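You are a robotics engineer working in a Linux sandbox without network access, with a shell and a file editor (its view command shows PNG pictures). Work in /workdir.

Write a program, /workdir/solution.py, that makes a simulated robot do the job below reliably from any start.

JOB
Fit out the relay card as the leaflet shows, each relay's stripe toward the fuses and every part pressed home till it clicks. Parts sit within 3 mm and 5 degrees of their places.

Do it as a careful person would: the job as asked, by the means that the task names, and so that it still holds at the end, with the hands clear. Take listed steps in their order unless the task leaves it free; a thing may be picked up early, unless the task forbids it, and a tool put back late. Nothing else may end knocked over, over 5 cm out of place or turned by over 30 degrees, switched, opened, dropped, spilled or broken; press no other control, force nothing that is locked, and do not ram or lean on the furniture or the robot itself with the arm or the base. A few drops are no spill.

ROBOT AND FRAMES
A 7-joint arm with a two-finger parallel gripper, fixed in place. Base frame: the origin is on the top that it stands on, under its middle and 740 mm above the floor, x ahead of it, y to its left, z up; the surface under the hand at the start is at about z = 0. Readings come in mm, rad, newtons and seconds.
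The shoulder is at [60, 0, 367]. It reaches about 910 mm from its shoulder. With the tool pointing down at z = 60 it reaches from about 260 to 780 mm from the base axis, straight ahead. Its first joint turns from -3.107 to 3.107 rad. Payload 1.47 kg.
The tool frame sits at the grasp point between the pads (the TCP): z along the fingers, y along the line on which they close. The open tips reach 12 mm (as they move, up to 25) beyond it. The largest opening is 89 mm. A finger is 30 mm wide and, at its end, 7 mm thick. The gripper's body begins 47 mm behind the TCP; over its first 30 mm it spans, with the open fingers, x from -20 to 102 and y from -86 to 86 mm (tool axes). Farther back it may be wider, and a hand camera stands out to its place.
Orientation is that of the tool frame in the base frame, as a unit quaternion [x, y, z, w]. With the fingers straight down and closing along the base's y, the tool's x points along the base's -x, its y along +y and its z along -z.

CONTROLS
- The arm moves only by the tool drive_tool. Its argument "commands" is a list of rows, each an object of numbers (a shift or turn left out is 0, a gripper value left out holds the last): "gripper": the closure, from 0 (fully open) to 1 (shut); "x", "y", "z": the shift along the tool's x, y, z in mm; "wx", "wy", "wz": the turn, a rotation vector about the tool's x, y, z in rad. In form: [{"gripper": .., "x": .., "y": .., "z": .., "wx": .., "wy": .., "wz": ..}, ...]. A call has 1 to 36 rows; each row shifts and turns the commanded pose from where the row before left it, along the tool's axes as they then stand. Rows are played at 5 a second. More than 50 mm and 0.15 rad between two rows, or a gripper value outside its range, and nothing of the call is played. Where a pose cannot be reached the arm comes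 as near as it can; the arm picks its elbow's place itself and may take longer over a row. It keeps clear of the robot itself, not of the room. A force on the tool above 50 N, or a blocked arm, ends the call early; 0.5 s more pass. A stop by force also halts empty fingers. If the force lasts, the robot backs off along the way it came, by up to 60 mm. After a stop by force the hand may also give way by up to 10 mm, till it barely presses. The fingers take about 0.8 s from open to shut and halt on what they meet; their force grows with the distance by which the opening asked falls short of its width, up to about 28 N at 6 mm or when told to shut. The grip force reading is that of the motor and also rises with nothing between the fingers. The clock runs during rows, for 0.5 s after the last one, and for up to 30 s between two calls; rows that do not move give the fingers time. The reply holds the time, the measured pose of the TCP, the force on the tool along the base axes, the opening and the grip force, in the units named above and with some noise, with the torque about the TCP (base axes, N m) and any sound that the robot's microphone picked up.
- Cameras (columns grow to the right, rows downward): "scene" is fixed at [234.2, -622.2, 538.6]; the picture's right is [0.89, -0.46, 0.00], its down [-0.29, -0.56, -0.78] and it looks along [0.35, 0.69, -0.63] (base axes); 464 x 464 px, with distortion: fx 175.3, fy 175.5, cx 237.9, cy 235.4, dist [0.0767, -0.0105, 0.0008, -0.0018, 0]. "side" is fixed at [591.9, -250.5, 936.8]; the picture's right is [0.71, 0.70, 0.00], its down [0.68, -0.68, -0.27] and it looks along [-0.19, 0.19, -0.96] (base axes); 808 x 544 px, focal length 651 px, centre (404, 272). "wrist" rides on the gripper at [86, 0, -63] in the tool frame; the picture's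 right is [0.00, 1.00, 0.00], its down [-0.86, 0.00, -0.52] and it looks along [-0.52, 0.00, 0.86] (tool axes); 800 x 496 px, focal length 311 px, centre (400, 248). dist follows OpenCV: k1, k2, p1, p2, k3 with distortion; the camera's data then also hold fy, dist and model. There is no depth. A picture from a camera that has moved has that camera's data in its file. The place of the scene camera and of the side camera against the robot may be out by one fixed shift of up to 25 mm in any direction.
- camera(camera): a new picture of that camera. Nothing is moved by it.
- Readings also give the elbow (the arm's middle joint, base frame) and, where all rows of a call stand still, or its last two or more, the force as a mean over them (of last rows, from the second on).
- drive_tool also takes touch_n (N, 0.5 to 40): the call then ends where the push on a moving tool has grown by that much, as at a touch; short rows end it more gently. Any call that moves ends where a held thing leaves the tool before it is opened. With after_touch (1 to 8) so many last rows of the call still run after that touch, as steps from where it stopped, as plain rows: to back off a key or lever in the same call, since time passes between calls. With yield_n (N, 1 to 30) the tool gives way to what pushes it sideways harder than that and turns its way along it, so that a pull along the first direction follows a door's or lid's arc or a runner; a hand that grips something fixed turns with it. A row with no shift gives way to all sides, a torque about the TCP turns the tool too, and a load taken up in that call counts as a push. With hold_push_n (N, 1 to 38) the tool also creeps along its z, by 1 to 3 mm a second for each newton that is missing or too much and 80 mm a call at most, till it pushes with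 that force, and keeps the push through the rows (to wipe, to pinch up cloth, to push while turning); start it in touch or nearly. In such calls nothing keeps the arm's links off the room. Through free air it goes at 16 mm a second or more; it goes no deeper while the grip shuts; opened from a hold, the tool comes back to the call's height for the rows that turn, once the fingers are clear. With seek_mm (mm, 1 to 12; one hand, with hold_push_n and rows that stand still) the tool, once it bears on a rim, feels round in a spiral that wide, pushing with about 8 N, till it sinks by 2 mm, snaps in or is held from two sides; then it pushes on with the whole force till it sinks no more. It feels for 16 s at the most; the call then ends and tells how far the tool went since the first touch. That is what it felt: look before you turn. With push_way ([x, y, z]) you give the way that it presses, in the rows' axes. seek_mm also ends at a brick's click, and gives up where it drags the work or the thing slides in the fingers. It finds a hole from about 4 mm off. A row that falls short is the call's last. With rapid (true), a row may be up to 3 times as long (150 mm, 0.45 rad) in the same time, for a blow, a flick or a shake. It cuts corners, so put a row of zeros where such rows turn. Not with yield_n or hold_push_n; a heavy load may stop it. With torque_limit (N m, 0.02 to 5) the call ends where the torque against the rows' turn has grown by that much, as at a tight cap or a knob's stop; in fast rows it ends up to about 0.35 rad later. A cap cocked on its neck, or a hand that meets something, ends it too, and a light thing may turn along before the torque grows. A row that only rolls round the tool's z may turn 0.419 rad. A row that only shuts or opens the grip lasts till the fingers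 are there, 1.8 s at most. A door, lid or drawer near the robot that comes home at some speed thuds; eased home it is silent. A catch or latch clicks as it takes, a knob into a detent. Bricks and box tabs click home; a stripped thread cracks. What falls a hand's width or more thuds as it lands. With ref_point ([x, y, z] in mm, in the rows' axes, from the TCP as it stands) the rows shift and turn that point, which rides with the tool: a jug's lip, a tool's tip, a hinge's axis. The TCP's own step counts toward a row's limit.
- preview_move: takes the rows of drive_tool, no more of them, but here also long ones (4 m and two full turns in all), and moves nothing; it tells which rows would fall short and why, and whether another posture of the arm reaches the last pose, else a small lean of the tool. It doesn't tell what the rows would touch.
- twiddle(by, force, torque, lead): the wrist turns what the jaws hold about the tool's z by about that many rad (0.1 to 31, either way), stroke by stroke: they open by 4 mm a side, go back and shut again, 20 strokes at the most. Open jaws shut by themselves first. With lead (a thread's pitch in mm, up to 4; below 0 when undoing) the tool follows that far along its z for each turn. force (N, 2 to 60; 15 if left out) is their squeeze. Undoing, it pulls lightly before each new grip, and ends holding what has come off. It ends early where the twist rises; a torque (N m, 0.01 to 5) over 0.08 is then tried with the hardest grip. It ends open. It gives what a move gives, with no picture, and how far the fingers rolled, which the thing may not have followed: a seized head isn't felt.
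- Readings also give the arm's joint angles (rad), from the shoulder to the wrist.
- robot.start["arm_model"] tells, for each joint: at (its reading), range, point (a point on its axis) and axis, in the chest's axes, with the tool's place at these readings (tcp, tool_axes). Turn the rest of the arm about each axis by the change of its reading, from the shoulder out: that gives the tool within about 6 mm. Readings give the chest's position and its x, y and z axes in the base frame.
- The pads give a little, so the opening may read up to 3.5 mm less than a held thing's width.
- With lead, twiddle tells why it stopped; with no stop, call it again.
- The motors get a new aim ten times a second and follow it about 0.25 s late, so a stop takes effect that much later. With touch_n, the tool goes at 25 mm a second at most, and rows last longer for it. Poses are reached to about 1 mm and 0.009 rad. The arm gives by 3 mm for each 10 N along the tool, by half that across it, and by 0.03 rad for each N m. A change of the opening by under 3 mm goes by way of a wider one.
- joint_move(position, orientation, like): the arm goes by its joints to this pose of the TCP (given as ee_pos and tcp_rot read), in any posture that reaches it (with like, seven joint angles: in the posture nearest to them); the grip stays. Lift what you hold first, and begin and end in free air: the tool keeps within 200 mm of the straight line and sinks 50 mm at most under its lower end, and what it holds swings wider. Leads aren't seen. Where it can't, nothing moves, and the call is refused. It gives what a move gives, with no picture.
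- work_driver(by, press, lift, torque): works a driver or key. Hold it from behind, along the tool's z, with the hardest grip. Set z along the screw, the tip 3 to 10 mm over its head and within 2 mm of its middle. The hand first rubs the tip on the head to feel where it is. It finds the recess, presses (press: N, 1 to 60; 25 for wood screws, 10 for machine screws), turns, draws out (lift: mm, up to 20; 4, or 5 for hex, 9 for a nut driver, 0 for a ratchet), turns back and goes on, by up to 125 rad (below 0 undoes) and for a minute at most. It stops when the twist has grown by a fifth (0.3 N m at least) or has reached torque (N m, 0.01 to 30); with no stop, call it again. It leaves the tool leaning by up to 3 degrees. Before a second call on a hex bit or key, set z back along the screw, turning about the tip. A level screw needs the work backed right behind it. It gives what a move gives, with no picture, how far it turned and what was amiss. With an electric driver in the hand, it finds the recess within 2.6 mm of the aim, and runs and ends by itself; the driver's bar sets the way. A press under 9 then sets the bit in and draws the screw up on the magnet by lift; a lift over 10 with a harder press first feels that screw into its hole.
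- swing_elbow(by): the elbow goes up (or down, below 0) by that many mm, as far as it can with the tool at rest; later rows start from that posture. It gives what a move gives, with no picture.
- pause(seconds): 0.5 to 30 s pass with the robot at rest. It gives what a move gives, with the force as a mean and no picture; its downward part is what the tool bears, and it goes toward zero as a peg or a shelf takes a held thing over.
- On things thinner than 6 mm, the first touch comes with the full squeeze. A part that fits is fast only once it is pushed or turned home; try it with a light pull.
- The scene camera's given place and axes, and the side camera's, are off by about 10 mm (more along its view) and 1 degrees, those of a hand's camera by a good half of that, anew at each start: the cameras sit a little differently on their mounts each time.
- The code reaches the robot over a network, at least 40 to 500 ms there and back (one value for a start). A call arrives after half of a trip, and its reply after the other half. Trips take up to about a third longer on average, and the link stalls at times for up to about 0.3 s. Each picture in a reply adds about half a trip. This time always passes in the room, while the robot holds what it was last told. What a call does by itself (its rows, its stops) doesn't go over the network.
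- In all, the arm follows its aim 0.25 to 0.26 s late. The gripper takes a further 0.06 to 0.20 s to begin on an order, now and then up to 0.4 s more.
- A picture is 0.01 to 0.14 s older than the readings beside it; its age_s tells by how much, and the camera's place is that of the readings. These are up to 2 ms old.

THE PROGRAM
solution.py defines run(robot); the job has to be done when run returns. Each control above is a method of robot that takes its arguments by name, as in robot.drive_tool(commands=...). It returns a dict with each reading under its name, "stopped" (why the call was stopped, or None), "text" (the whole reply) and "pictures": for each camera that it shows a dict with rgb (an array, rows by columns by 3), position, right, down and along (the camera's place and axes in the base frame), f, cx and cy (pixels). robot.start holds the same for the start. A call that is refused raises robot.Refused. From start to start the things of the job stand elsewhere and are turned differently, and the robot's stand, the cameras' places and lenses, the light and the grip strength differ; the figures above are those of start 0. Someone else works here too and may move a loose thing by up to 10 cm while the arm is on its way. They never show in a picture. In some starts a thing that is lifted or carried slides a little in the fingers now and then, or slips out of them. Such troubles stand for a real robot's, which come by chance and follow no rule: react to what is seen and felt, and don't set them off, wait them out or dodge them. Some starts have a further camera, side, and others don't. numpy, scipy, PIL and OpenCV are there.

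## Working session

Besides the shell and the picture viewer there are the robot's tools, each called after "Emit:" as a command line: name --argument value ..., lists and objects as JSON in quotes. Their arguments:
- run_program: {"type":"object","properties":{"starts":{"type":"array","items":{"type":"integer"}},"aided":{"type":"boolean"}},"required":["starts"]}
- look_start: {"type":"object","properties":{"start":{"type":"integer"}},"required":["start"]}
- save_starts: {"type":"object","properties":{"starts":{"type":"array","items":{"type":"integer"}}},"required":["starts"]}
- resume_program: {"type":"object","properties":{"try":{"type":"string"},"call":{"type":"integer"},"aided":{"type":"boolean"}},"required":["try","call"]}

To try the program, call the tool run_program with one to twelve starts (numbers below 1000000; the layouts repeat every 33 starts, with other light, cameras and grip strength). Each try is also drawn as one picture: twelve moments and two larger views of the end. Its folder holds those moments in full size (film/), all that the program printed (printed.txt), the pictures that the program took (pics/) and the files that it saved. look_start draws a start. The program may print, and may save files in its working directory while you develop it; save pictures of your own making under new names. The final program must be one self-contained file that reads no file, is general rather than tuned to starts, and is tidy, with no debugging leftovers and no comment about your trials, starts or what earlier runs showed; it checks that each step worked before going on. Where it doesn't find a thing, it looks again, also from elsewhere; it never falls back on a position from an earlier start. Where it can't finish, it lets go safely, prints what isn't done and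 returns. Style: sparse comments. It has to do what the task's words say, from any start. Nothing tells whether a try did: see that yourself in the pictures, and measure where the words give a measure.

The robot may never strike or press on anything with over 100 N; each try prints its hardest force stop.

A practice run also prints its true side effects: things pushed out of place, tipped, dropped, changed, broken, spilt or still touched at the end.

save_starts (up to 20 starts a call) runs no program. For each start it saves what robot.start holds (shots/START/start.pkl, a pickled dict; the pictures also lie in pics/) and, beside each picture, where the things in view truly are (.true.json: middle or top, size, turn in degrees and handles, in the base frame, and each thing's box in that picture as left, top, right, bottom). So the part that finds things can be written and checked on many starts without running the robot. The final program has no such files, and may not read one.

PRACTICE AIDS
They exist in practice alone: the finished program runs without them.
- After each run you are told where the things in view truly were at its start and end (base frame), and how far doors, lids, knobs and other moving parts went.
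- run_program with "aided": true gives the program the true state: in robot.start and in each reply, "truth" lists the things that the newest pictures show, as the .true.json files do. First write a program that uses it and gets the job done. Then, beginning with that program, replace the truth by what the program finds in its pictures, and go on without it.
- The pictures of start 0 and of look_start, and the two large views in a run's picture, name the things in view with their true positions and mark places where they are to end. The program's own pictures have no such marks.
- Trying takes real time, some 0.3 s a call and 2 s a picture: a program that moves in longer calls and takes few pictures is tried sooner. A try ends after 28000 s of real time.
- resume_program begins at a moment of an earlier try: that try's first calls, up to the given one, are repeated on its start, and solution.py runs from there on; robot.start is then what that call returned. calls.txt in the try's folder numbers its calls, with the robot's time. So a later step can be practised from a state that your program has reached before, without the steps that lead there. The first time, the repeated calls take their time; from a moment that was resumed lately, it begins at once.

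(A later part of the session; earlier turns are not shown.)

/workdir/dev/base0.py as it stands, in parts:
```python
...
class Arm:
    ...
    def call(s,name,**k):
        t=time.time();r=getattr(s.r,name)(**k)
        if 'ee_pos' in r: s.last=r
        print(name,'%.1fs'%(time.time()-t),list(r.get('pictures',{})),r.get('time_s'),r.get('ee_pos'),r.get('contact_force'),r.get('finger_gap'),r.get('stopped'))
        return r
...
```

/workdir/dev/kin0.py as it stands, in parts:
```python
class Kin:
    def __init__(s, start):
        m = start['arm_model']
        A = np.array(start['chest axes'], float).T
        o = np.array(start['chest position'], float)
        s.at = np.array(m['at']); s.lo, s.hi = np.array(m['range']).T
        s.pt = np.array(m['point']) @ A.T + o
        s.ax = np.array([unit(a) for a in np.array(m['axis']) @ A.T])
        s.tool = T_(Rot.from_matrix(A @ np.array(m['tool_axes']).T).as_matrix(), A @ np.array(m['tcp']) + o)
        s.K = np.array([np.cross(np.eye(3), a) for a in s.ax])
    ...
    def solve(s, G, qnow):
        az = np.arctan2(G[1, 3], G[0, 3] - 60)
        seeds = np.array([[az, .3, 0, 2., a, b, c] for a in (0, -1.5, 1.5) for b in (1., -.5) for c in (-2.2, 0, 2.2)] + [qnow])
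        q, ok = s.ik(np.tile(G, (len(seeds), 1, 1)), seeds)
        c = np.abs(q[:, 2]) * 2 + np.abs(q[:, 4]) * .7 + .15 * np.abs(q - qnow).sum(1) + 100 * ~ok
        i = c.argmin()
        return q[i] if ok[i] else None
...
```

View /workdir/dev/a.jpg

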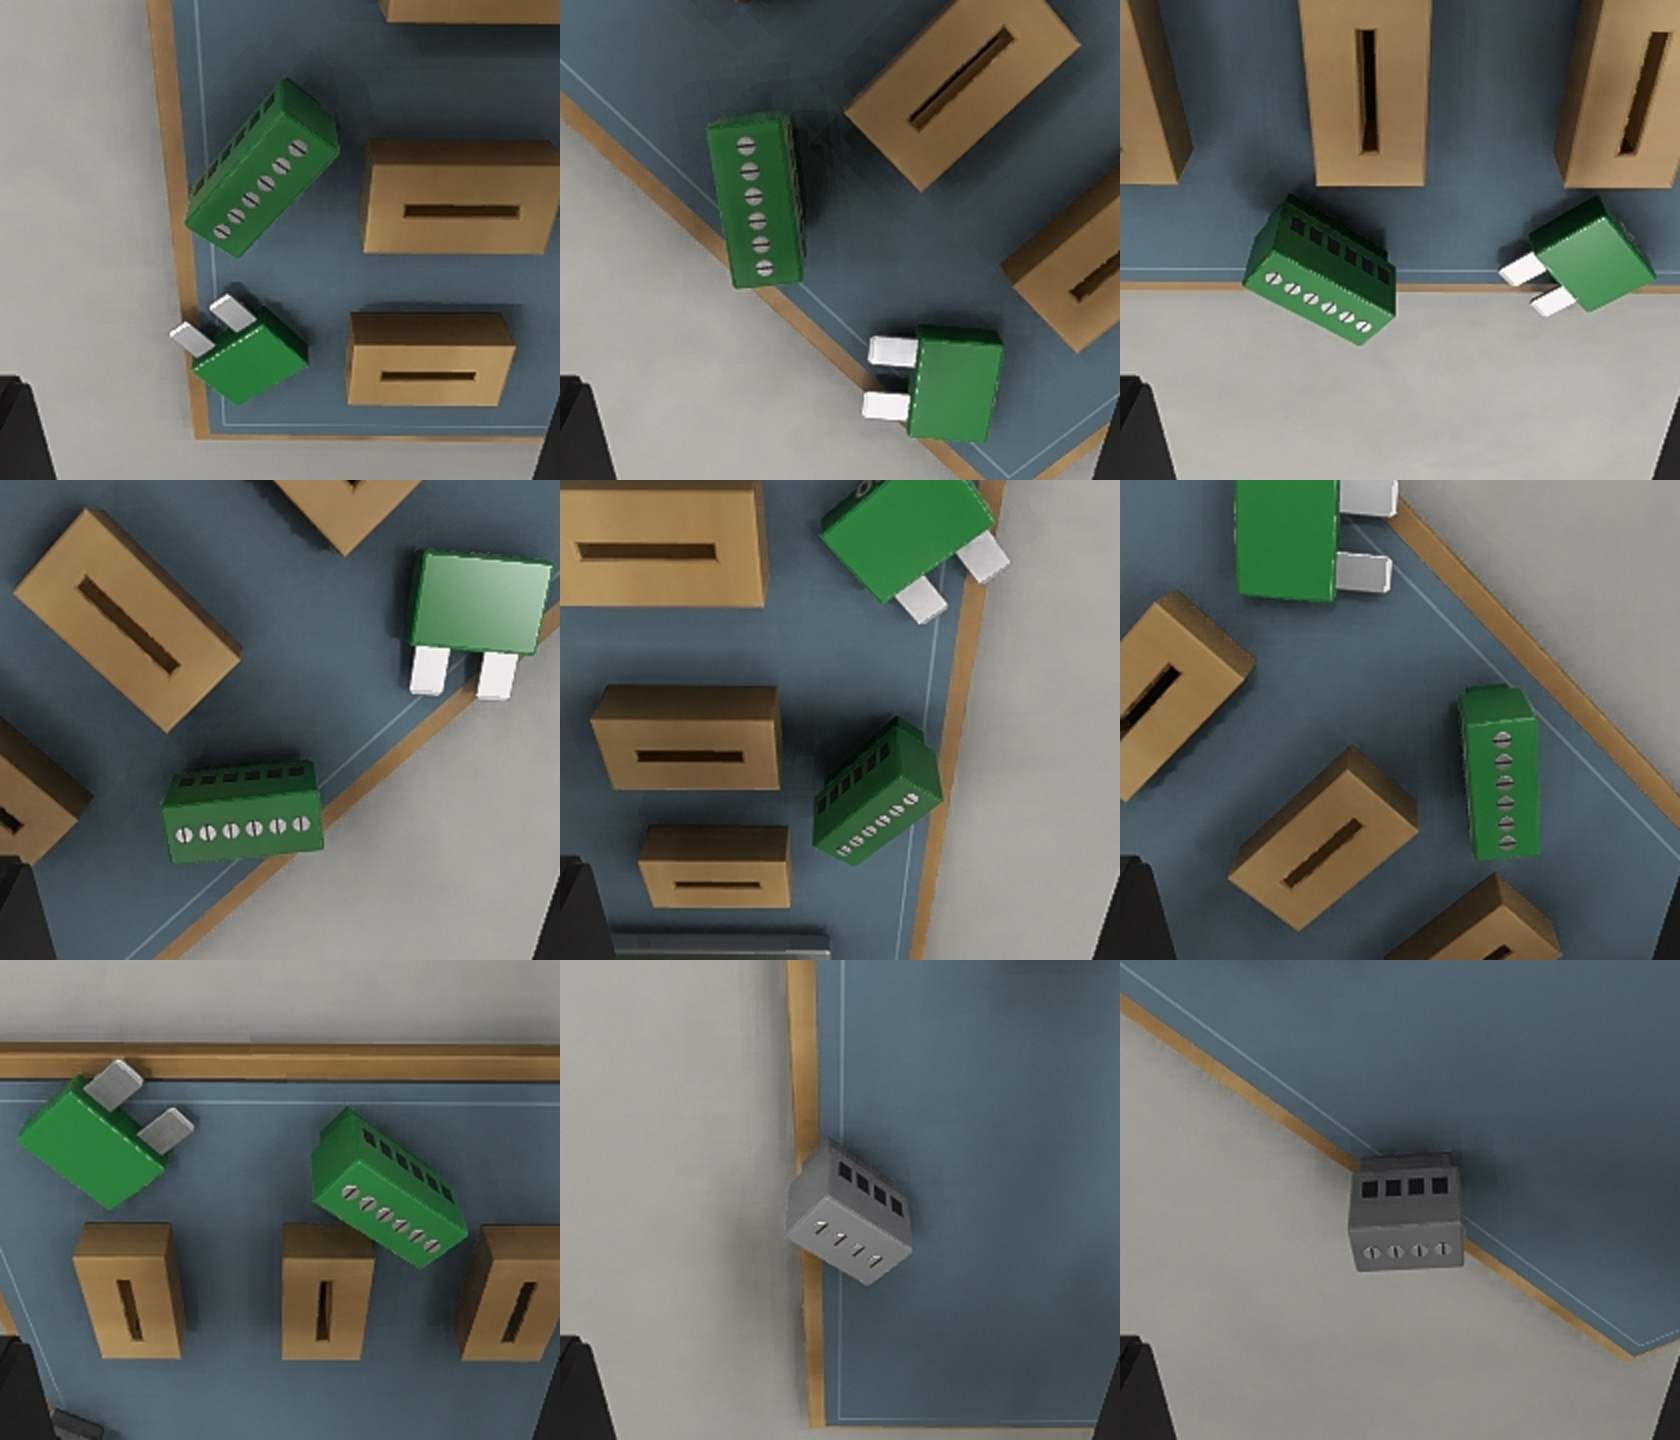

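View /workdir/dev/b.jpg

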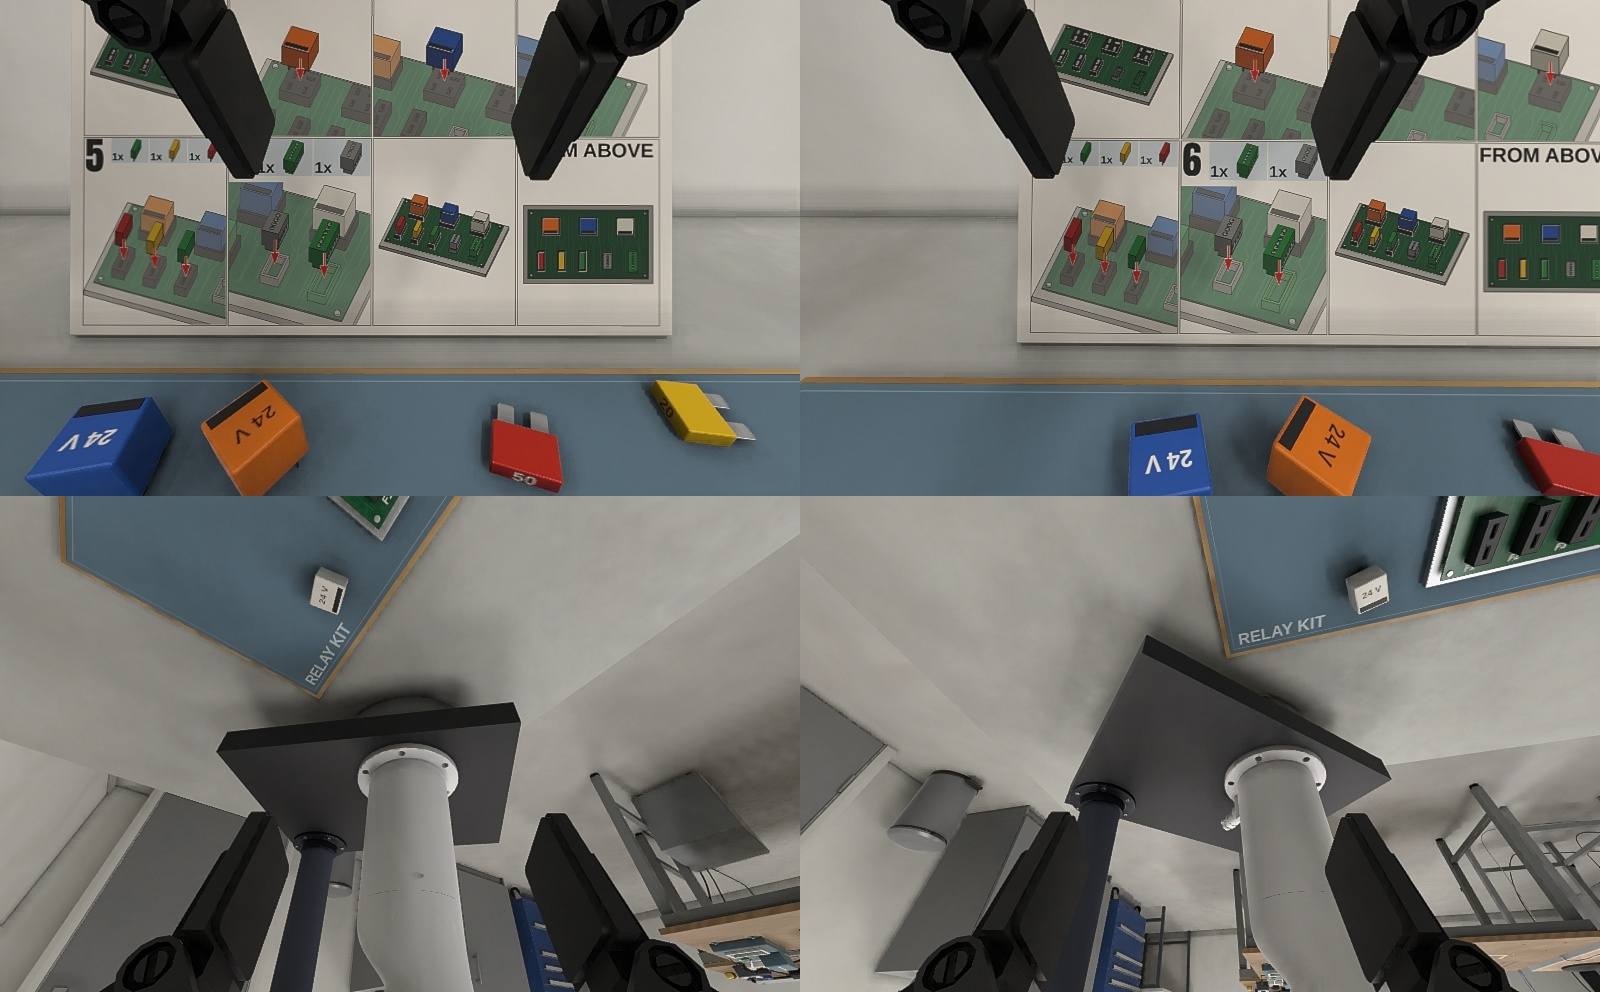

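```bash
cd /workdir; cat > dev/fit0.py <<'E'
import numpy as np, pickle, cv2
from scipy.spatial.transform import Rotation as Rot
from scipy.optimize import least_squares
np.set_printoptions(precision=2,suppress=True,linewidth=200)
def T_(R,p):
    T=np.eye(4);T[:3,:3]=R;T[:3,3]=p;return T
def ex(v): return T_(Rot.from_rotvec(v[3:6]).as_matrix(),v[:3])
def ap(T,P): return P@T[:3,:3].T+T[:3,3]
inv=np.linalg.inv
class V:
    def __init__(s,l):
        p=l['r']['pictures']['wrist'];s.rgb=p['rgb'];s.im=cv2.GaussianBlur(p['rgb'].astype(np.float32),(0,0),.6);s.f=p['f'];s.c=np.array([p['cx'],p['cy']])-.5
        s.C=T_(Rot.from_matrix(np.array([p['right'],p['down'],p['along']]).T).as_matrix(),p['position']);s.tag=l['tag'];s.last=l['last']
        s.T=T_(Rot.from_quat(s.last['tcp_rot']).as_matrix(),s.last['ee_pos'])
        m=np.zeros(s.rgb.shape[:2],np.uint8)
        pts=np.array([[245,308],[280,308],[296,375],[255,496],[90,496]]);cv2.fillPoly(m,[pts,np.c_[812-pts[:,0],pts[:,1]]],1);s.mask=m
    def pr(s,P,D):
        Q=ap(inv(s.C@D),P);return Q[:,:2]/Q[:,2:]*s.f+s.c
def edges(boxes,rects,step=3,ref=None):
    # returns points, tangents, two normals
    P=[];Tn=[];N=[];k=0
    allb=[(b,None) for b in boxes]+list(rects)
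    for bi,(b,nrm) in enumerate(allb):
        lo,hi=np.array(b[0::2],float),np.array(b[1::2],float)
        rb=b if ref is None else ref[bi]
        L=np.array(rb[1::2],float)-np.array(rb[0::2],float)
        for a in range(3):
            if L[a]<1.9: continue
            u,v=(a+1)%3,(a+2)%3;n=max(1,int(L[a]/step))
            t=(np.arange(n)+1)/(n+1)
            for su in ((0,1) if L[u]>0 else (0,)):
                for sv in ((0,1) if L[v]>0 else (0,)):
                    p=np.zeros((n,3));p[:,a]=lo[a]+t*(hi[a]-lo[a]);p[:,u]=(lo,hi)[su][u];p[:,v]=(lo,hi)[sv][v]
                    nn=np.zeros((2,3))
                    if nrm is None: nn[0,u]=2*su-1;nn[1,v]=2*sv-1
                    else: nn[:]=nrm
                    P.append(p);Tn.append(np.tile(np.eye(3)[a],(n,1)));N.append(np.tile(nn,(n,1,1)))
    return np.vstack(P),np.vstack(Tn),np.vstack(N)
def visible(P,N,eye,boxes):
    d=eye-P;ok=((N*d[:,None]).sum(2).max(1)/np.linalg.norm(d,axis=1))>.1
    B=np.array(boxes,float);lo=B[:,0::2]+.15;hi=B[:,1::2]-.15
    t0=(lo[None]-P[:,None])/d[:,None];t1=(hi[None]-P[:,None])/d[:,None]
    a=np.minimum(t0,t1).max(2);b=np.maximum(t0,t1).min(2)
    return ok&~((a<b)&(b>0)&(a<1)).any(1)
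def match(v,D,P,Tn,R,thr=4):
    u=v.pr(P,D);t=v.pr(P+Tn*.5,D)-u;t/=np.linalg.norm(t,axis=1)[:,None];n=np.c_[-t[:,1],t[:,0]]
    s=np.arange(-R-1,R+1.01,.5);acc=0
    for k in (-1.5,0,1.5):
        g=(u[:,None]+n[:,None]*s[None,:,None]+t[:,None]*k).astype(np.float32)
        acc=acc+cv2.remap(v.im,g[...,0],g[...,1],cv2.INTER_CUBIC)/3
    G=np.linalg.norm(acc[:,2:]-acc[:,:-2],axis=2);s=s[1:-1]
    pk=(G[:,1:-1]>=G[:,2:])&(G[:,1:-1]>G[:,:-2])
    sc=np.where(pk,np.minimum(G[:,1:-1],40)*np.exp(-.5*(s[1:-1]/(R*.7))**2),0);i=sc.argmax(1)+1;r=np.arange(len(P))
    a,b,c=G[r,i-1],G[r,i],G[r,i+1];off=s[i]+.5*np.clip(.5*(a-c)/(a-2*b+c-1e-6),-1,1)
    ui=np.clip(u.round().astype(int),0,[799,495])
    ok=(sc.max(1)>0)&(b>thr)&(u[:,0]>4)&(u[:,0]<795)&(u[:,1]>4)&(u[:,1]<491)&(v.mask[ui[:,1],ui[:,0]]==0)
    return ok,n,(u*n).sum(1)+off,np.minimum(b/15,1)
def fit(views,model,x0,free,Rs=(8,6,4,3,2,2,1.5),step=3):
    # model(x)-> D,T,boxes,rects
    x=dict(x0)
    for R in Rs:
        D,T,bx,rc=model(x);ref=list(bx)+[r[0] for r in rc];P,Tn,N=edges(bx,rc,step,ref);M=[]
        for v in views:
            Tv=T(v) if callable(T) else T
            vis=np.flatnonzero(visible(P,N,(inv(Tv)@v.C@D)[:3,3],bx))
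            ok,n,d,w=match(v,D,ap(Tv,P[vis]),Tn[vis]@Tv[:3,:3].T,R);M.append((vis[ok],n[ok],d[ok],w[ok]))
        def res(z):
            y=dict(x);y.update(zip(free,z));D,T,bx,rc=model(y);P=edges(bx,rc,step,ref)[0]
            return np.concatenate([((v.pr(ap(T(v) if callable(T) else T,P[i]),D)*n).sum(1)-d)*w for v,(i,n,d,w) in zip(views,M)]+[(z-z0)*.02])
        z0=np.array([x[k] for k in free],float)
        r=least_squares(res,z0,loss='cauchy',f_scale=R/5,max_nfev=12);x.update(zip(free,r.x))
    print('n',len(r.fun),'mad',np.median(np.abs(r.fun)).round(3),{k:round(float(x[k]),2) for k in free})
    return x
def draw(v,D,T,bx,rc,z=2,step=1):
    P,Tn,N=edges(bx,rc,step);vis=visible(P,N,(inv(T)@v.C@D)[:3,3],bx);u=v.pr(ap(T,P[vis]),D)
    im=cv2.resize(v.rgb[...,::-1],None,fx=z,fy=z,interpolation=cv2.INTER_CUBIC)
    im=(255*(im/255.)**.7).astype(np.uint8)
    for p in ((u+.5)*z-.5).round().astype(int):
        if 0<=p[0]<im.shape[1] and 0<=p[1]<im.shape[0]: im[p[1],p[0]]=(255,0,255)
    return im,(u+.5)*z
def ortho(v,D,T,x0,x1,y0,y1,z,s=4):
    X,Y=np.meshgrid(np.arange(x0,x1,1/s),np.arange(y1,y0,-1/s));u=v.pr(ap(T,np.c_[X.ravel(),Y.ravel(),X.ravel()*0+z]),D).astype(np.float32)
    return cv2.remap(v.rgb[...,::-1].copy(),u[:,0].reshape(X.shape),u[:,1].reshape(X.shape),cv2.INTER_CUBIC)
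def pose(x,y,z,yaw): return T_(Rot.from_euler('z',yaw,degrees=True).as_matrix(),[x,y,z])
def getD(x): return ex(np.array([x['d0'],x['d1'],x['d2'],x['d3']/100,x['d4']/100,x['d5']/100]))
E
cat > dev/m1.py <<'E'
from fit0 import *
L=pickle.load(open('../runs/005_start0/log.pkl','rb'));A=[V(l) for l in L];vs=[v for v in A if v.tag=='card']
print(L[3]['last']['tcp_rot'])
for v in vs[:5]:
    M=inv(v.T)@v.C;print(M[:3,3],Rot.from_matrix(M[:3,:3]).as_euler('xyz',degrees=True))
def model(x):
    return getD(x),pose(x['x'],x['y'],0,x['a']),[(-113,113,-68,68,9,x['h'])],[((-x['px'],x['px'],-x['py'],x['py'],x['ph'],x['ph']),(0,0,1))]
x=dict(d0=0,d1=0,d2=0,d3=0,d4=0,d5=0,x=428.25,y=-38.9,a=-45,h=21,px=108,py=63,ph=23)
x=fit(vs,model,x,['d0','d1','d2','d3','d4','d5','h','px','py','ph'],Rs=(14,10,8,6,4,3,2),step=5)
pickle.dump(x,open('x1.pkl','wb'))
D,T,bx,rc=model(x)
o=[(255*(ortho(vs[i],D,T,-120,120,-75,75,41)/255)**.6).astype(np.uint8) for i in (0,3)]
for im in o:
    for g in range(-120,120,20): cv2.putText(im,str(g),((g+120)*4,12),0,.4,(0,255,255));cv2.line(im,((g+120)*4,0),((g+120)*4,25),(0,255,255))
cv2.imwrite('a.jpg',np.vstack(o))
E
cd dev; time python3 m1.py
```

```text
[0.917, -0.38, 0.112, 0.046]
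[ 87.08  -0.07 -63.32] [-31.14  -0.11  90.04]
[ 87.11  -0.51 -63.14] [-31.24  -0.03  89.97]
[ 87.35   0.56 -63.11] [-31.17  -0.08  89.96]
[ 86.64   1.34 -63.33] [-31.14  -0.08  90.1 ]
[ 86.68   0.98 -63.35] [-31.15  -0.07  89.97]
n 2530 mad 0.52 {'d0': -2.84, 'd1': -1.57, 'd2': -3.85, 'd3': -0.91, 'd4': -0.16, 'd5': -0.22, 'h': 17.88, 'px': 113.1, 'py': 69.07, 'ph': 17.86}
real	0m4.925s
user	0m6.630s
sys	0m0.741s
```

View /workdir/dev/a.jpg

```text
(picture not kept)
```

```bash
cd /workdir/dev; cat > m2.py <<'E'
from fit0 import *
L=pickle.load(open('../runs/005_start0/log.pkl','rb'));A=[V(l) for l in L];vs=[v for v in A if v.tag=='card']
for v in A:
    M=inv(v.T)@v.C;print(v.tag,M[:3,3],Rot.from_matrix(M[:3,:3]).as_euler('xyz',degrees=True),'base diff',v.C[:3,3]-ap(v.T,np.array([86,0,-63.])))
def model(x):
    g=x
    bx=[(-113,113,-68,68,9,g['h']),(-g['px'],g['px'],-g['py'],g['py'],g['h'],g['ph'])];rc=[]
    for k in (-1,0,1):
        cx=k*g['kx'];bx.append((cx-g['kw'],cx+g['kw'],g['ky']-g['kl'],g['ky']+g['kl'],g['ph'],g['kh']))
    for k in range(3):
        cx=g['fx']+k*g['fd'];bx.append((cx-g['fw'],cx+g['fw'],g['fy']-g['fl'],g['fy']+g['fl'],g['ph'],g['fh']))
    for n in '12':
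        cx=g['x'+n];bx.append((cx-g['w'+n],cx+g['w'+n],g['y'+n]-g['l'+n],g['y'+n]+g['l'+n],g['ph'],g['h'+n]))
    return getD(x),pose(x['x'],x['y'],0,x['a']),bx,rc
x=pickle.load(open('x1.pkl','rb'))
x.update(h=19,ph=20.6,px=110,py=65,kx=65,ky=30,kw=16,kl=16,kh=37,fx=-82,fd=36,fy=-30,fw=7,fl=18,fh=41,x1=35,y1=-30,w1=8,l1=14.5,h1=33,x2=80,y2=-30,w2=8,l2=19.5,h2=33)
fr=[k for k in x if k not in('x','y','a')]
x=fit(vs,model,x,fr,Rs=(6,5,4,3,2,2,1.5,1.5),step=4)
x=fit(vs,model,x,fr+['x','y','a'],Rs=(1.5,1.5),step=4)
pickle.dump(x,open('x2.pkl','wb'))
D,T,bx,rc=model(x)
cv2.imwrite('a.jpg',np.vstack([draw(vs[i],D,T,bx,rc)[0][150:750,200:1400] for i in (1,4)]),[1,95])
E
time python3 m2.py
```

```text
card [ 87.08  -0.07 -63.32] [-31.14  -0.11  90.04] base diff [-0.64 -0.73  0.57]
card [ 87.11  -0.51 -63.14] [-31.24  -0.03  89.97] base diff [-0.43 -1.15  0.09]
card [ 87.35   0.56 -63.11] [-31.17  -0.08  89.96] base diff [-0.56 -1.34  0.17]
card [ 86.64   1.34 -63.33] [-31.14  -0.08  90.1 ] base diff [-0.57 -1.33  0.47]
card [ 86.68   0.98 -63.35] [-31.15  -0.07  89.97] base diff [-0.18 -1.21  0.24]
card [ 85.67   0.86 -63.39] [-31.06   0.03  89.98] base diff [-0.35 -0.86  0.38]
card [ 84.88   0.51 -63.61] [-31.04   0.02  90.03] base diff [-0.52 -1.23  0.32]
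card [ 85.27  -0.42 -63.71] [-31.14   0.06  90.  ] base diff [-0.42 -0.76  0.67]
card [ 86.11  -1.06 -63.35] [-31.2    0.02  90.02] base diff [-0.74 -0.76  0.37]
card [ 85.86  -0.98 -63.43] [-31.14   0.08  90.  ] base diff [-0.64 -0.74  0.45]
lt [ 85.73  -1.09 -63.44] [-31.15   0.06  89.95] base diff [-0.59 -0.95  0.45]
lt [ 85.16  -0.38 -63.81] [-31.06   0.01  89.93] base diff [-0.38 -1.01  0.59]
lt [ 85.24   0.48 -63.23] [-31.1    0.03  90.05] base diff [-0.16 -0.84  0.35]
lt [ 85.78   0.95 -63.73] [-31.1    0.05  89.99] base diff [-0.39 -0.96  0.66]
lt [ 86.51   1.24 -63.71] [-31.03  -0.08  90.02] base diff [-0.44 -1.31  0.62]
lt [ 87.37   0.41 -63.11] [-31.11  -0.01  89.98] base diff [-0.41 -1.35  0.3 ]
lt [ 87.18  -0.72 -63.61] [-31.24   0.04  89.93] base diff [-0.38 -1.39  0.41]
st [ 86.86  -0.47 -63.53] [-31.17  -0.07  89.92] base diff [-0.33 -1.    0.39]
st [ 86.48  -0.8  -63.54] [-31.18   0.01  90.03] base diff [-0.6 -0.8  0.4]
st [ 85.43  -1.   -63.33] [-31.2    0.04  89.98] base diff [-0.75 -0.84  0.42]
leaf [ 87.02  -0.41 -63.77] [-31.2    0.09  89.98] base diff [-0.61 -1.18  0.18]
leaf [ 86.76  -0.52 -63.82] [-31.2   -0.09  89.94] base diff [-0.39 -1.12  0.35]
base [ 85.89   0.96 -63.5 ] [-31.08   0.07  89.99] base diff [-0.12 -0.95  0.5 ]
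base [ 85.19   0.48 -63.28] [-31.11   0.01  89.95] base diff [-0.36 -0.78  0.48]
n 5743 mad 0.301 {'d0': -2.64, 'd1': -0.87, 'd2': -3.93, 'd3': -0.67, 'd4': -0.17, 'd5': -0.5, 'h': 17.68, 'px': 105.86, 'py': 61.66, 'ph': 26.87, 'kx': 65.5, 'ky': 29.81, 'kw': 15.81, 'kl': 15.76, 'kh': 41.19, 'fx': -82.5, 'fd': 36.28, 'fy': -30.49, 'fw': 6.85, 'fl': 18.0, 'fh': 41.34, 'x1': 34.41, 'y1': -30.5, 'w1': 8.05, 'l1': 14.24, 'h1': 36.98, 'x2': 78.76, 'y2': -30.46, 'w2': 8.01, 'l2': 19.25, 'h2': 37.19}
n 5724 mad 0.259 {'d0': -2.53, 'd1': -0.61, 'd2': -4.73, 'd3': -0.57, 'd4': -0.23, 'd5': -0.32, 'h': 18.34, 'px': 106.21, 'py': 61.47, 'ph': 27.04, 'kx': 65.71, 'ky': 30.31, 'kw': 15.86, 'kl': 15.83, 'kh': 41.45, 'fx': -82.91, 'fd': 36.41, 'fy': -30.19, 'fw': 6.87, 'fl': 18.08, 'fh': 41.53, 'x1': 34.4, 'y1': -30.2, 'w1': 8.08, 'l1': 14.3, 'h1': 37.17, 'x2': 78.92, 'y2': -30.18, 'w2': 8.05, 'l2': 19.33, 'h2': 37.35, 'x': 428.06, 'y': -39.28, 'a': -45.11}
real	0m35.818s
user	0m44.102s
sys	0m0.774s
```

View /workdir/dev/a.jpg

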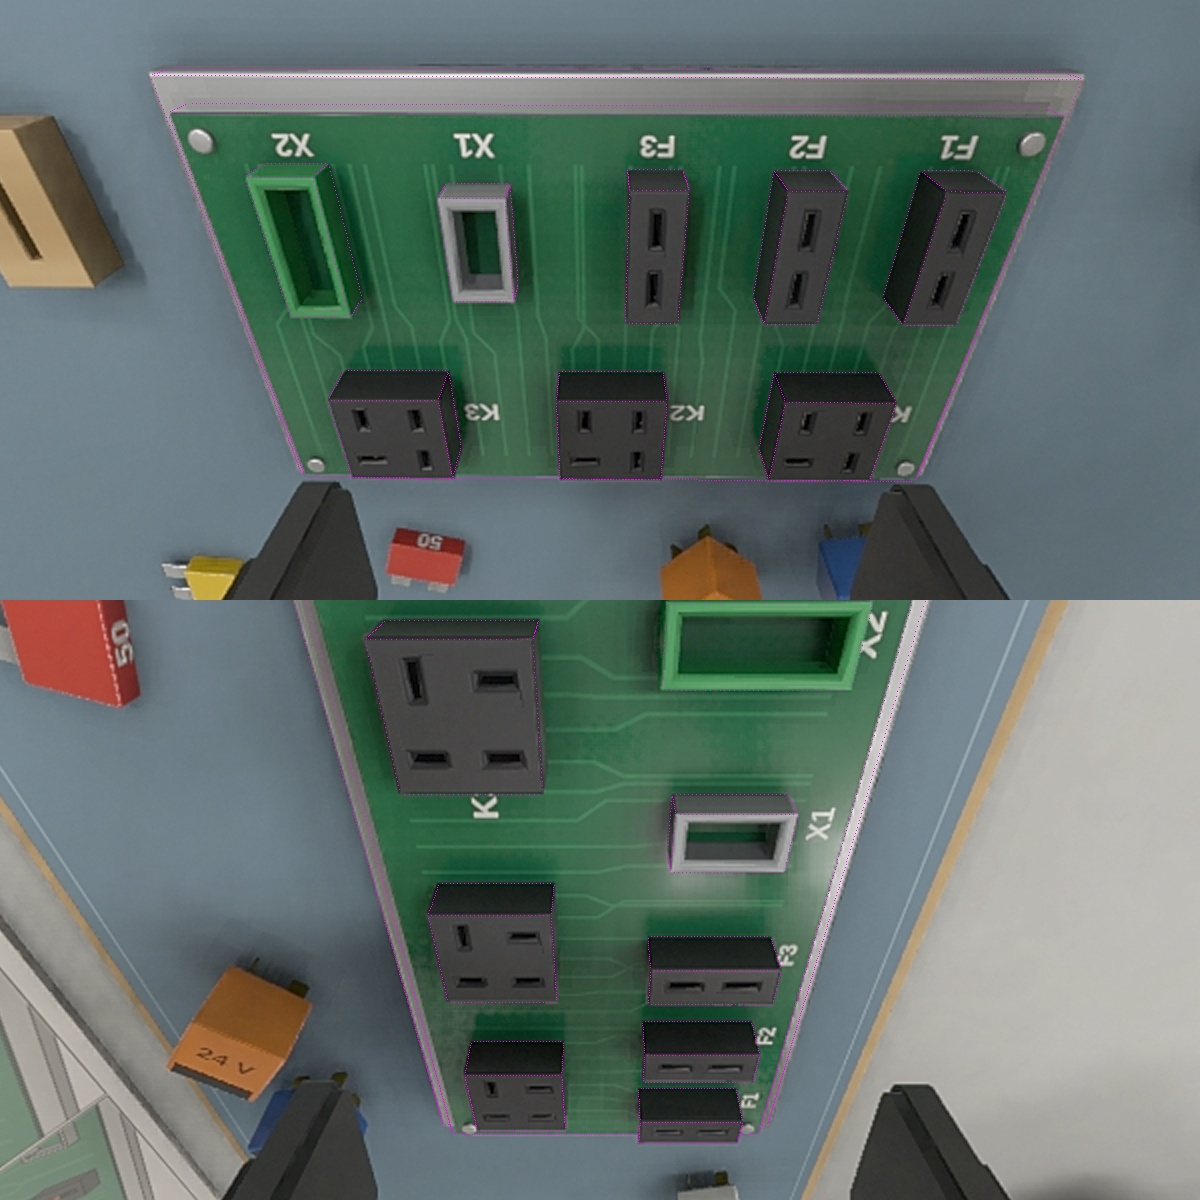

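```bash
cd /workdir/dev; export OMP_NUM_THREADS=1 OPENBLAS_NUM_THREADS=1; python3 - <<'E'
import re
s=open('fit0.py').read()
s=s.replace("Q=ap(inv(s.C@D),P);return Q[:,:2]/Q[:,2:]*s.f+s.c","Q=ap(inv(s.cam(D)),P);u=Q[:,:2]/Q[:,2:];r=(u*u).sum(1)[:,None];k=D[1];return u*(1+k[1]/100*np.minimum(r,3))*s.f*(1+k[0]/100)+s.c+k[2:4]\n    def cam(s,D):\n        C=s.C.copy();C[:3,:3]=Rot.from_rotvec(D[1][4:7]/100).as_matrix()@C[:3,:3];return C@D[0]")
s=s.replace("v.C@D","v.cam(D)")
s=s.replace("def getD(x): return ex(np.array([x['d0'],x['d1'],x['d2'],x['d3']/100,x['d4']/100,x['d5']/100]))","def getD(x): return ex(np.array([x['d0'],x['d1'],x['d2'],x['d3']/100,x['d4']/100,x['d5']/100])),np.array([x.get(k,0.) for k in ('f','k1','cx','cy','b0','b1','b2')])")
s=s.replace("        m=np.zeros(s.rgb","        s.C0=s.C.copy();s.C[:3,3]=s.T[:3,3]+s.C[:3,:3]@(Rot.from_euler('xyz',[-31.15,0,90],degrees=True).as_matrix().T@[86,0,-63])\n        m=np.zeros(s.rgb")
open('fit0.py','w').write(s)
E
cat > card.py <<'E'
from fit0 import *
def cardmodel(x):
    g=x
    bx=[(-g['ax'],g['ax'],-g['ay'],g['ay'],9,g['h'])];rc=[((-g['px'],g['px'],-g['py'],g['py'],g['ph'],g['ph']),(0,0,1))]
    for k in (-1,0,1):
        cx=k*g['kx'];bx.append((cx-g['kw'],cx+g['kw'],g['ky']-g['kl'],g['ky']+g['kl'],g['ph'],g['kh']))
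    for k in range(3):
        cx=g['fx']+k*g['fd'];bx.append((cx-g['fw'],cx+g['fw'],g['fy']-g['fl'],g['fy']+g['fl'],g['ph'],g['fh']))
    for n in '12':
        cx=g['x'+n];bx.append((cx-g['w'+n],cx+g['w'+n],g['y'+n]-g['l'+n],g['y'+n]+g['l'+n],g['ph'],g['h'+n]))
    return getD(x),pose(x['x'],x['y'],0,x['a']),bx,rc
E
cat > m3.py <<'E'
from card import *
L=pickle.load(open('../runs/005_start0/log.pkl','rb'));A=[V(l) for l in L];vs=[v for v in A if v.tag=='card']
L=pickle.load(open('../runs/004_start0/log.pkl','rb'));vs2=[V(l) for l in L[:9]]
x=pickle.load(open('x2.pkl','rb'));x.update(ax=113,ay=68)
fr=[k for k in x]
for k in ('f','k1','cx','cy','b0','b1','b2'): x[k]=0
x=fit(vs,cardmodel,x,fr,Rs=(3,2,1.5),step=5)
x=fit(vs,cardmodel,x,fr+['f','k1','cx','cy'],Rs=(2,1.5,1.5),step=5)
x=fit(vs,cardmodel,x,fr+['f','k1','cx','cy','b0','b1','b2'],Rs=(1.5,1.5,1.5),step=5)
pickle.dump(x,open('x3.pkl','wb'))
E
time python3 m3.py
```

```text
Traceback (most recent call last):
  File "/workdir/dev/m3.py", line 3, in <module>
    L=pickle.load(open('../runs/004_start0/log.pkl','rb'));vs2=[V(l) for l in L[:9]]
                                                                ~^^^
  File "/workdir/dev/fit0.py", line 13, in __init__
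    s.C=T_(Rot.from_matrix(np.array([p['right'],p['down'],p['along']]).T).as_matrix(),p['position']);s.tag=l['tag'];s.last=l['last']
                                                                                                                           ~^^^^^^^^
KeyError: 'last'

real	0m1.493s
user	0m1.041s
sys	0m0.417s
```

```bash
cd /workdir/dev; export OMP_NUM_THREADS=1 OPENBLAS_NUM_THREADS=1; sed -i '/004_start0/d' m3.py; time python3 m3.py
```

```text
n 4887 mad 0.227 {'d0': -2.74, 'd1': -0.35, 'd2': -3.37, 'd3': -0.45, 'd4': -0.07, 'd5': -0.81, 'x': 428.05, 'y': -38.72, 'a': -44.77, 'h': 18.66, 'px': 105.08, 'py': 60.12, 'ph': 27.17, 'kx': 64.94, 'ky': 30.6, 'kw': 15.61, 'kl': 15.62, 'kh': 41.43, 'fx': -82.06, 'fd': 36.01, 'fy': -29.34, 'fw': 6.75, 'fl': 17.8, 'fh': 41.5, 'x1': 33.98, 'y1': -29.31, 'w1': 8.0, 'l1': 14.07, 'h1': 37.26, 'x2': 78.01, 'y2': -29.33, 'w2': 7.94, 'l2': 19.13, 'h2': 37.37, 'ax': 112.16, 'ay': 67.72}
n 4863 mad 0.224 {'d0': -2.85, 'd1': -0.55, 'd2': -2.82, 'd3': -0.46, 'd4': -0.21, 'd5': -0.73, 'x': 428.04, 'y': -38.71, 'a': -44.81, 'h': 18.65, 'px': 104.95, 'py': 59.99, 'ph': 27.12, 'kx': 64.81, 'ky': 30.55, 'kw': 15.57, 'kl': 15.57, 'kh': 41.33, 'fx': -81.87, 'fd': 35.93, 'fy': -29.26, 'fw': 6.74, 'fl': 17.76, 'fh': 41.44, 'x1': 33.9, 'y1': -29.21, 'w1': 7.97, 'l1': 14.04, 'h1': 37.22, 'x2': 77.88, 'y2': -29.26, 'w2': 7.94, 'l2': 19.09, 'h2': 37.32, 'ax': 112.02, 'ay': 67.57, 'f': 0.02, 'k1': -0.38, 'cx': -0.69, 'cy': -0.31}
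n 4865 mad 0.228 {'d0': -2.67, 'd1': -0.58, 'd2': -2.66, 'd3': -0.45, 'd4': -0.27, 'd5': -0.57, 'x': 428.04, 'y': -38.76, 'a': -44.96, 'h': 18.68, 'px': 104.88, 'py': 59.94, 'ph': 27.13, 'kx': 64.75, 'ky': 30.54, 'kw': 15.56, 'kl': 15.56, 'kh': 41.31, 'fx': -81.8, 'fd': 35.89, 'fy': -29.22, 'fw': 6.74, 'fl': 17.76, 'fh': 41.45, 'x1': 33.87, 'y1': -29.17, 'w1': 7.97, 'l1': 14.03, 'h1': 37.24, 'x2': 77.82, 'y2': -29.23, 'w2': 7.94, 'l2': 19.08, 'h2': 37.34, 'ax': 111.96, 'ay': 67.52, 'f': 0.01, 'k1': -0.42, 'cx': -0.67, 'cy': -0.41, 'b0': -0.03, 'b1': 0.0, 'b2': -0.09}
real	0m33.209s
user	0m32.683s
sys	0m0.372s
```

```bash
cd /workdir/dev; export OMP_NUM_THREADS=1 OPENBLAS_NUM_THREADS=1; cat > m4.py <<'E'
from card import *
L=pickle.load(open('../runs/005_start0/log.pkl','rb'));A=[V(l) for l in L];vs=[v for v in A if v.tag=='card']
x=pickle.load(open('x3.pkl','rb'))
for k in ('f','k1','cx','cy','b0','b1','b2'): x[k]=0
x.update(a=-45,x=428.25,y=-38.9)
x=fit(vs,cardmodel,x,['d0','d1','d2','d3','d4','d5','x','y'],Rs=(2,1.5),step=5);pickle.dump(x,open('x4.pkl','wb'))
D=getD(x);TC=pose(x['x'],x['y'],0,x['a'])
def crops(views,T,bx,rc,z=4,h=45):
    o=[]
    for v in views:
        im,u=draw(v,D,T,bx,rc,z,.7);c=u.mean(0).astype(int)
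        im=cv2.copyMakeBorder(im,400,400,400,400,0);o.append(im[c[1]+400-h*z:c[1]+400+h*z,c[0]+400-h*z:c[0]+400+h*z])
    return np.hstack(o)
def near(p,dmax=230):
    o=[]
    for v in A:
        u=v.pr(np.array([p],float),D)[0];d=ap(inv(v.C),np.array(p,float))
        if d[2]>0 and np.linalg.norm(d)<dmax and 40<u[0]<760 and 30<u[1]<460 and not v.mask[max(0,int(u[1])-15):int(u[1])+15,int(u[0])-15:int(u[0])+15].any(): o.append(v)
    return o
rows=[]
def blk(g): return D,pose(g['x'],g['y'],g['z'],g['a']),[(-g['w'],g['w'],-g['l'],g['l'],0,g['h']),(-g['pw'],g['pw'],-g['pl'],g['pl'],-g['ph'],0)],[]
vv=near([515,-239,25],170)
g=fit(vv,blk,dict(x=515,y=-239,z=18,a=-173,w=7.5,l=17,h=17,pw=5,pl=16,ph=9),['x','y','z','a','w','l','h'],Rs=(5,4,3,2,1.5,1.5),step=2);rows.append(crops(vv[:5],*blk(g)[1:]))
vv=near([680,-220,25],250)
g=fit(vv,blk,dict(x=680,y=-220,z=18,a=-175,w=7.5,l=12,h=17,pw=5,pl=11,ph=9),['x','y','z','a','w','l','h'],Rs=(5,4,3,2,1.5,1.5),step=2);rows.append(crops((vv*3)[:5],*blk(g)[1:]))
def fuse(g): return D,pose(g['x'],g['y'],g['z'],g['a'])@ex([0,0,0,0,np.pi/2,0]),[(-g['w'],g['w'],-g['l'],g['l'],0,g['h'])]+[(-g['t'],g['t'],k*g['by']-g['bw'],k*g['by']+g['bw'],-g['bh'],0) for k in(-1,1)],[]
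vv=near([555,-291,14],200)
best=None
for a in (10,100,-80,-170):
    c=np.array([555,-291])-4.5*np.array([np.cos(np.radians(a)),np.sin(np.radians(a))])
    if a==-80: g=fit(vv,fuse,dict(x=c[0],y=c[1],z=13.5,a=a,w=4.5,l=14.5,h=21,t=.5,by=8,bw=4,bh=12),['x','y','z','a','w','l','h','by','bw','bh'],Rs=(8,6,5,4,3,2,1.5,1.5),step=2)
rows.append(crops(vv[:5],*fuse(g)[1:]))
def rel(g): return D,pose(g['x'],g['y'],g['z'],g['a']),[(-g['w'],g['w'],-g['w'],g['w'],0,g['h'])],[((-g['sx'],g['sx'],g['s0'],g['s1'],g['h'],g['h']),(0,0,1))]
for p,a in (([484,74,30],-175),([439,111,30],144)):
    vv=near(p,240)
    g=fit(vv,rel,dict(x=p[0],y=p[1],z=19,a=a,w=14,h=26,sx=12.5,s0=-13,s1=-7),['x','y','z','a','w','h','sx','s0','s1'],Rs=(6,5,4,3,2,1.5,1.5),step=2);rows.append(crops((vv*2)[:5],*rel(g)[1:]))
cv2.imwrite('a.jpg',np.vstack(rows),[1,92])
def hold(g): return D,TC,[(g['x']+k*g['d']-g['w'],g['x']+k*g['d']+g['w'],g['y']-g['l'],g['y']+g['l'],9,g['h']) for k in range(3)]+[(-g['bx'],g['bx'],g['b0'],g['b1'],0,g['bh'])],[]
fit([v for v in A if v.tag in('lt','st')],hold,dict(x=160,d=52,w=13,y=-30,l=24,h=23,bx=320,b0=-105,b1=175,bh=9),['x','d','w','y','l','h'],Rs=(10,8,6,4,3,2,1.5))
def plate(g): return D,np.eye(4),[(g['x0'],g['x1'],g['y0'],g['y1'],g['z0'],g['z1'])],[]
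vv=[v for v in A if v.tag=='base']
def tri(us,views):
    Am=np.zeros((3,3));b=np.zeros(3)
    for u,v in zip(us,views):
        C=v.cam(D);d=C[:3,:3]@np.r_[(np.array(u)-v.c)/v.f,1];d/=np.linalg.norm(d);M=np.eye(3)-np.outer(d,d);Am+=M;b+=M@C[:3,3]
    return np.linalg.solve(Am,b)
print('plate',tri([(217,253),(343,155)],vv),tri([(226,237),(347,139)],vv),tri([(521,227),(591,281)],vv),'pole',tri([(320,347),(300,303)],vv))
vv=[v for v in A if v.tag=='leaf']
fl=lambda u:(799-u[0],495-u[1])
for us in ([(71,335),(218,343)],[(228,137),(381,141)],[(373,137),(529,142)],[(228,325),(379,334)],[(84,325),(231,332)]):
    print('leaf',ap(inv(TC),tri([fl(u) for u in us],vv)))
E
time python3 m4.py
```

```text
n 4832 mad 0.238 {'d0': -2.53, 'd1': -0.33, 'd2': -2.92, 'd3': -0.42, 'd4': -0.2, 'd5': -0.43, 'x': 428.04, 'y': -38.73}
n 680 mad 0.293 {'x': 514.94, 'y': -238.82, 'z': 17.22, 'a': -173.52, 'w': 7.2, 'l': 16.88, 'h': 17.68}
n 432 mad 0.388 {'x': 680.34, 'y': -220.41, 'z': 18.01, 'a': -175.0, 'w': 7.44, 'l': 11.96, 'h': 16.66}
n 463 mad 0.517 {'x': 553.35, 'y': -284.46, 'z': 14.51, 'a': -84.2, 'w': 1.22, 'l': 16.61, 'h': 21.84, 'by': 7.18, 'bw': 5.43, 'bh': 8.01}
n 792 mad 0.356 {'x': 483.66, 'y': 73.17, 'z': 20.24, 'a': -174.83, 'w': 13.73, 'h': 24.66, 'sx': 11.8, 's0': -13.11, 's1': -8.15}
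n 477 mad 0.213 {'x': 439.32, 'y': 110.69, 'z': 19.41, 'a': 144.31, 'w': 13.39, 'h': 25.24, 'sx': 12.25, 's0': -13.3, 's1': -8.03}
n 2598 mad 0.345 {'x': 160.02, 'd': 54.92, 'w': 11.95, 'y': -33.19, 'l': 21.92, 'h': 23.21}
plate [138.41 214.8   98.74] [139.02 214.88  71.64] [ 137.38 -129.99  100.85] pole [-109.93  173.12   96.01]
leaf [-209.02  203.34    5.02]
leaf [-99.97 271.43 124.72]
leaf [  0.8  272.41 124.74]
leaf [-100.41  207.36   10.47]
leaf [-200.87  207.61   10.62]
real	0m24.177s
user	0m19.970s
sys	0m4.372s
```

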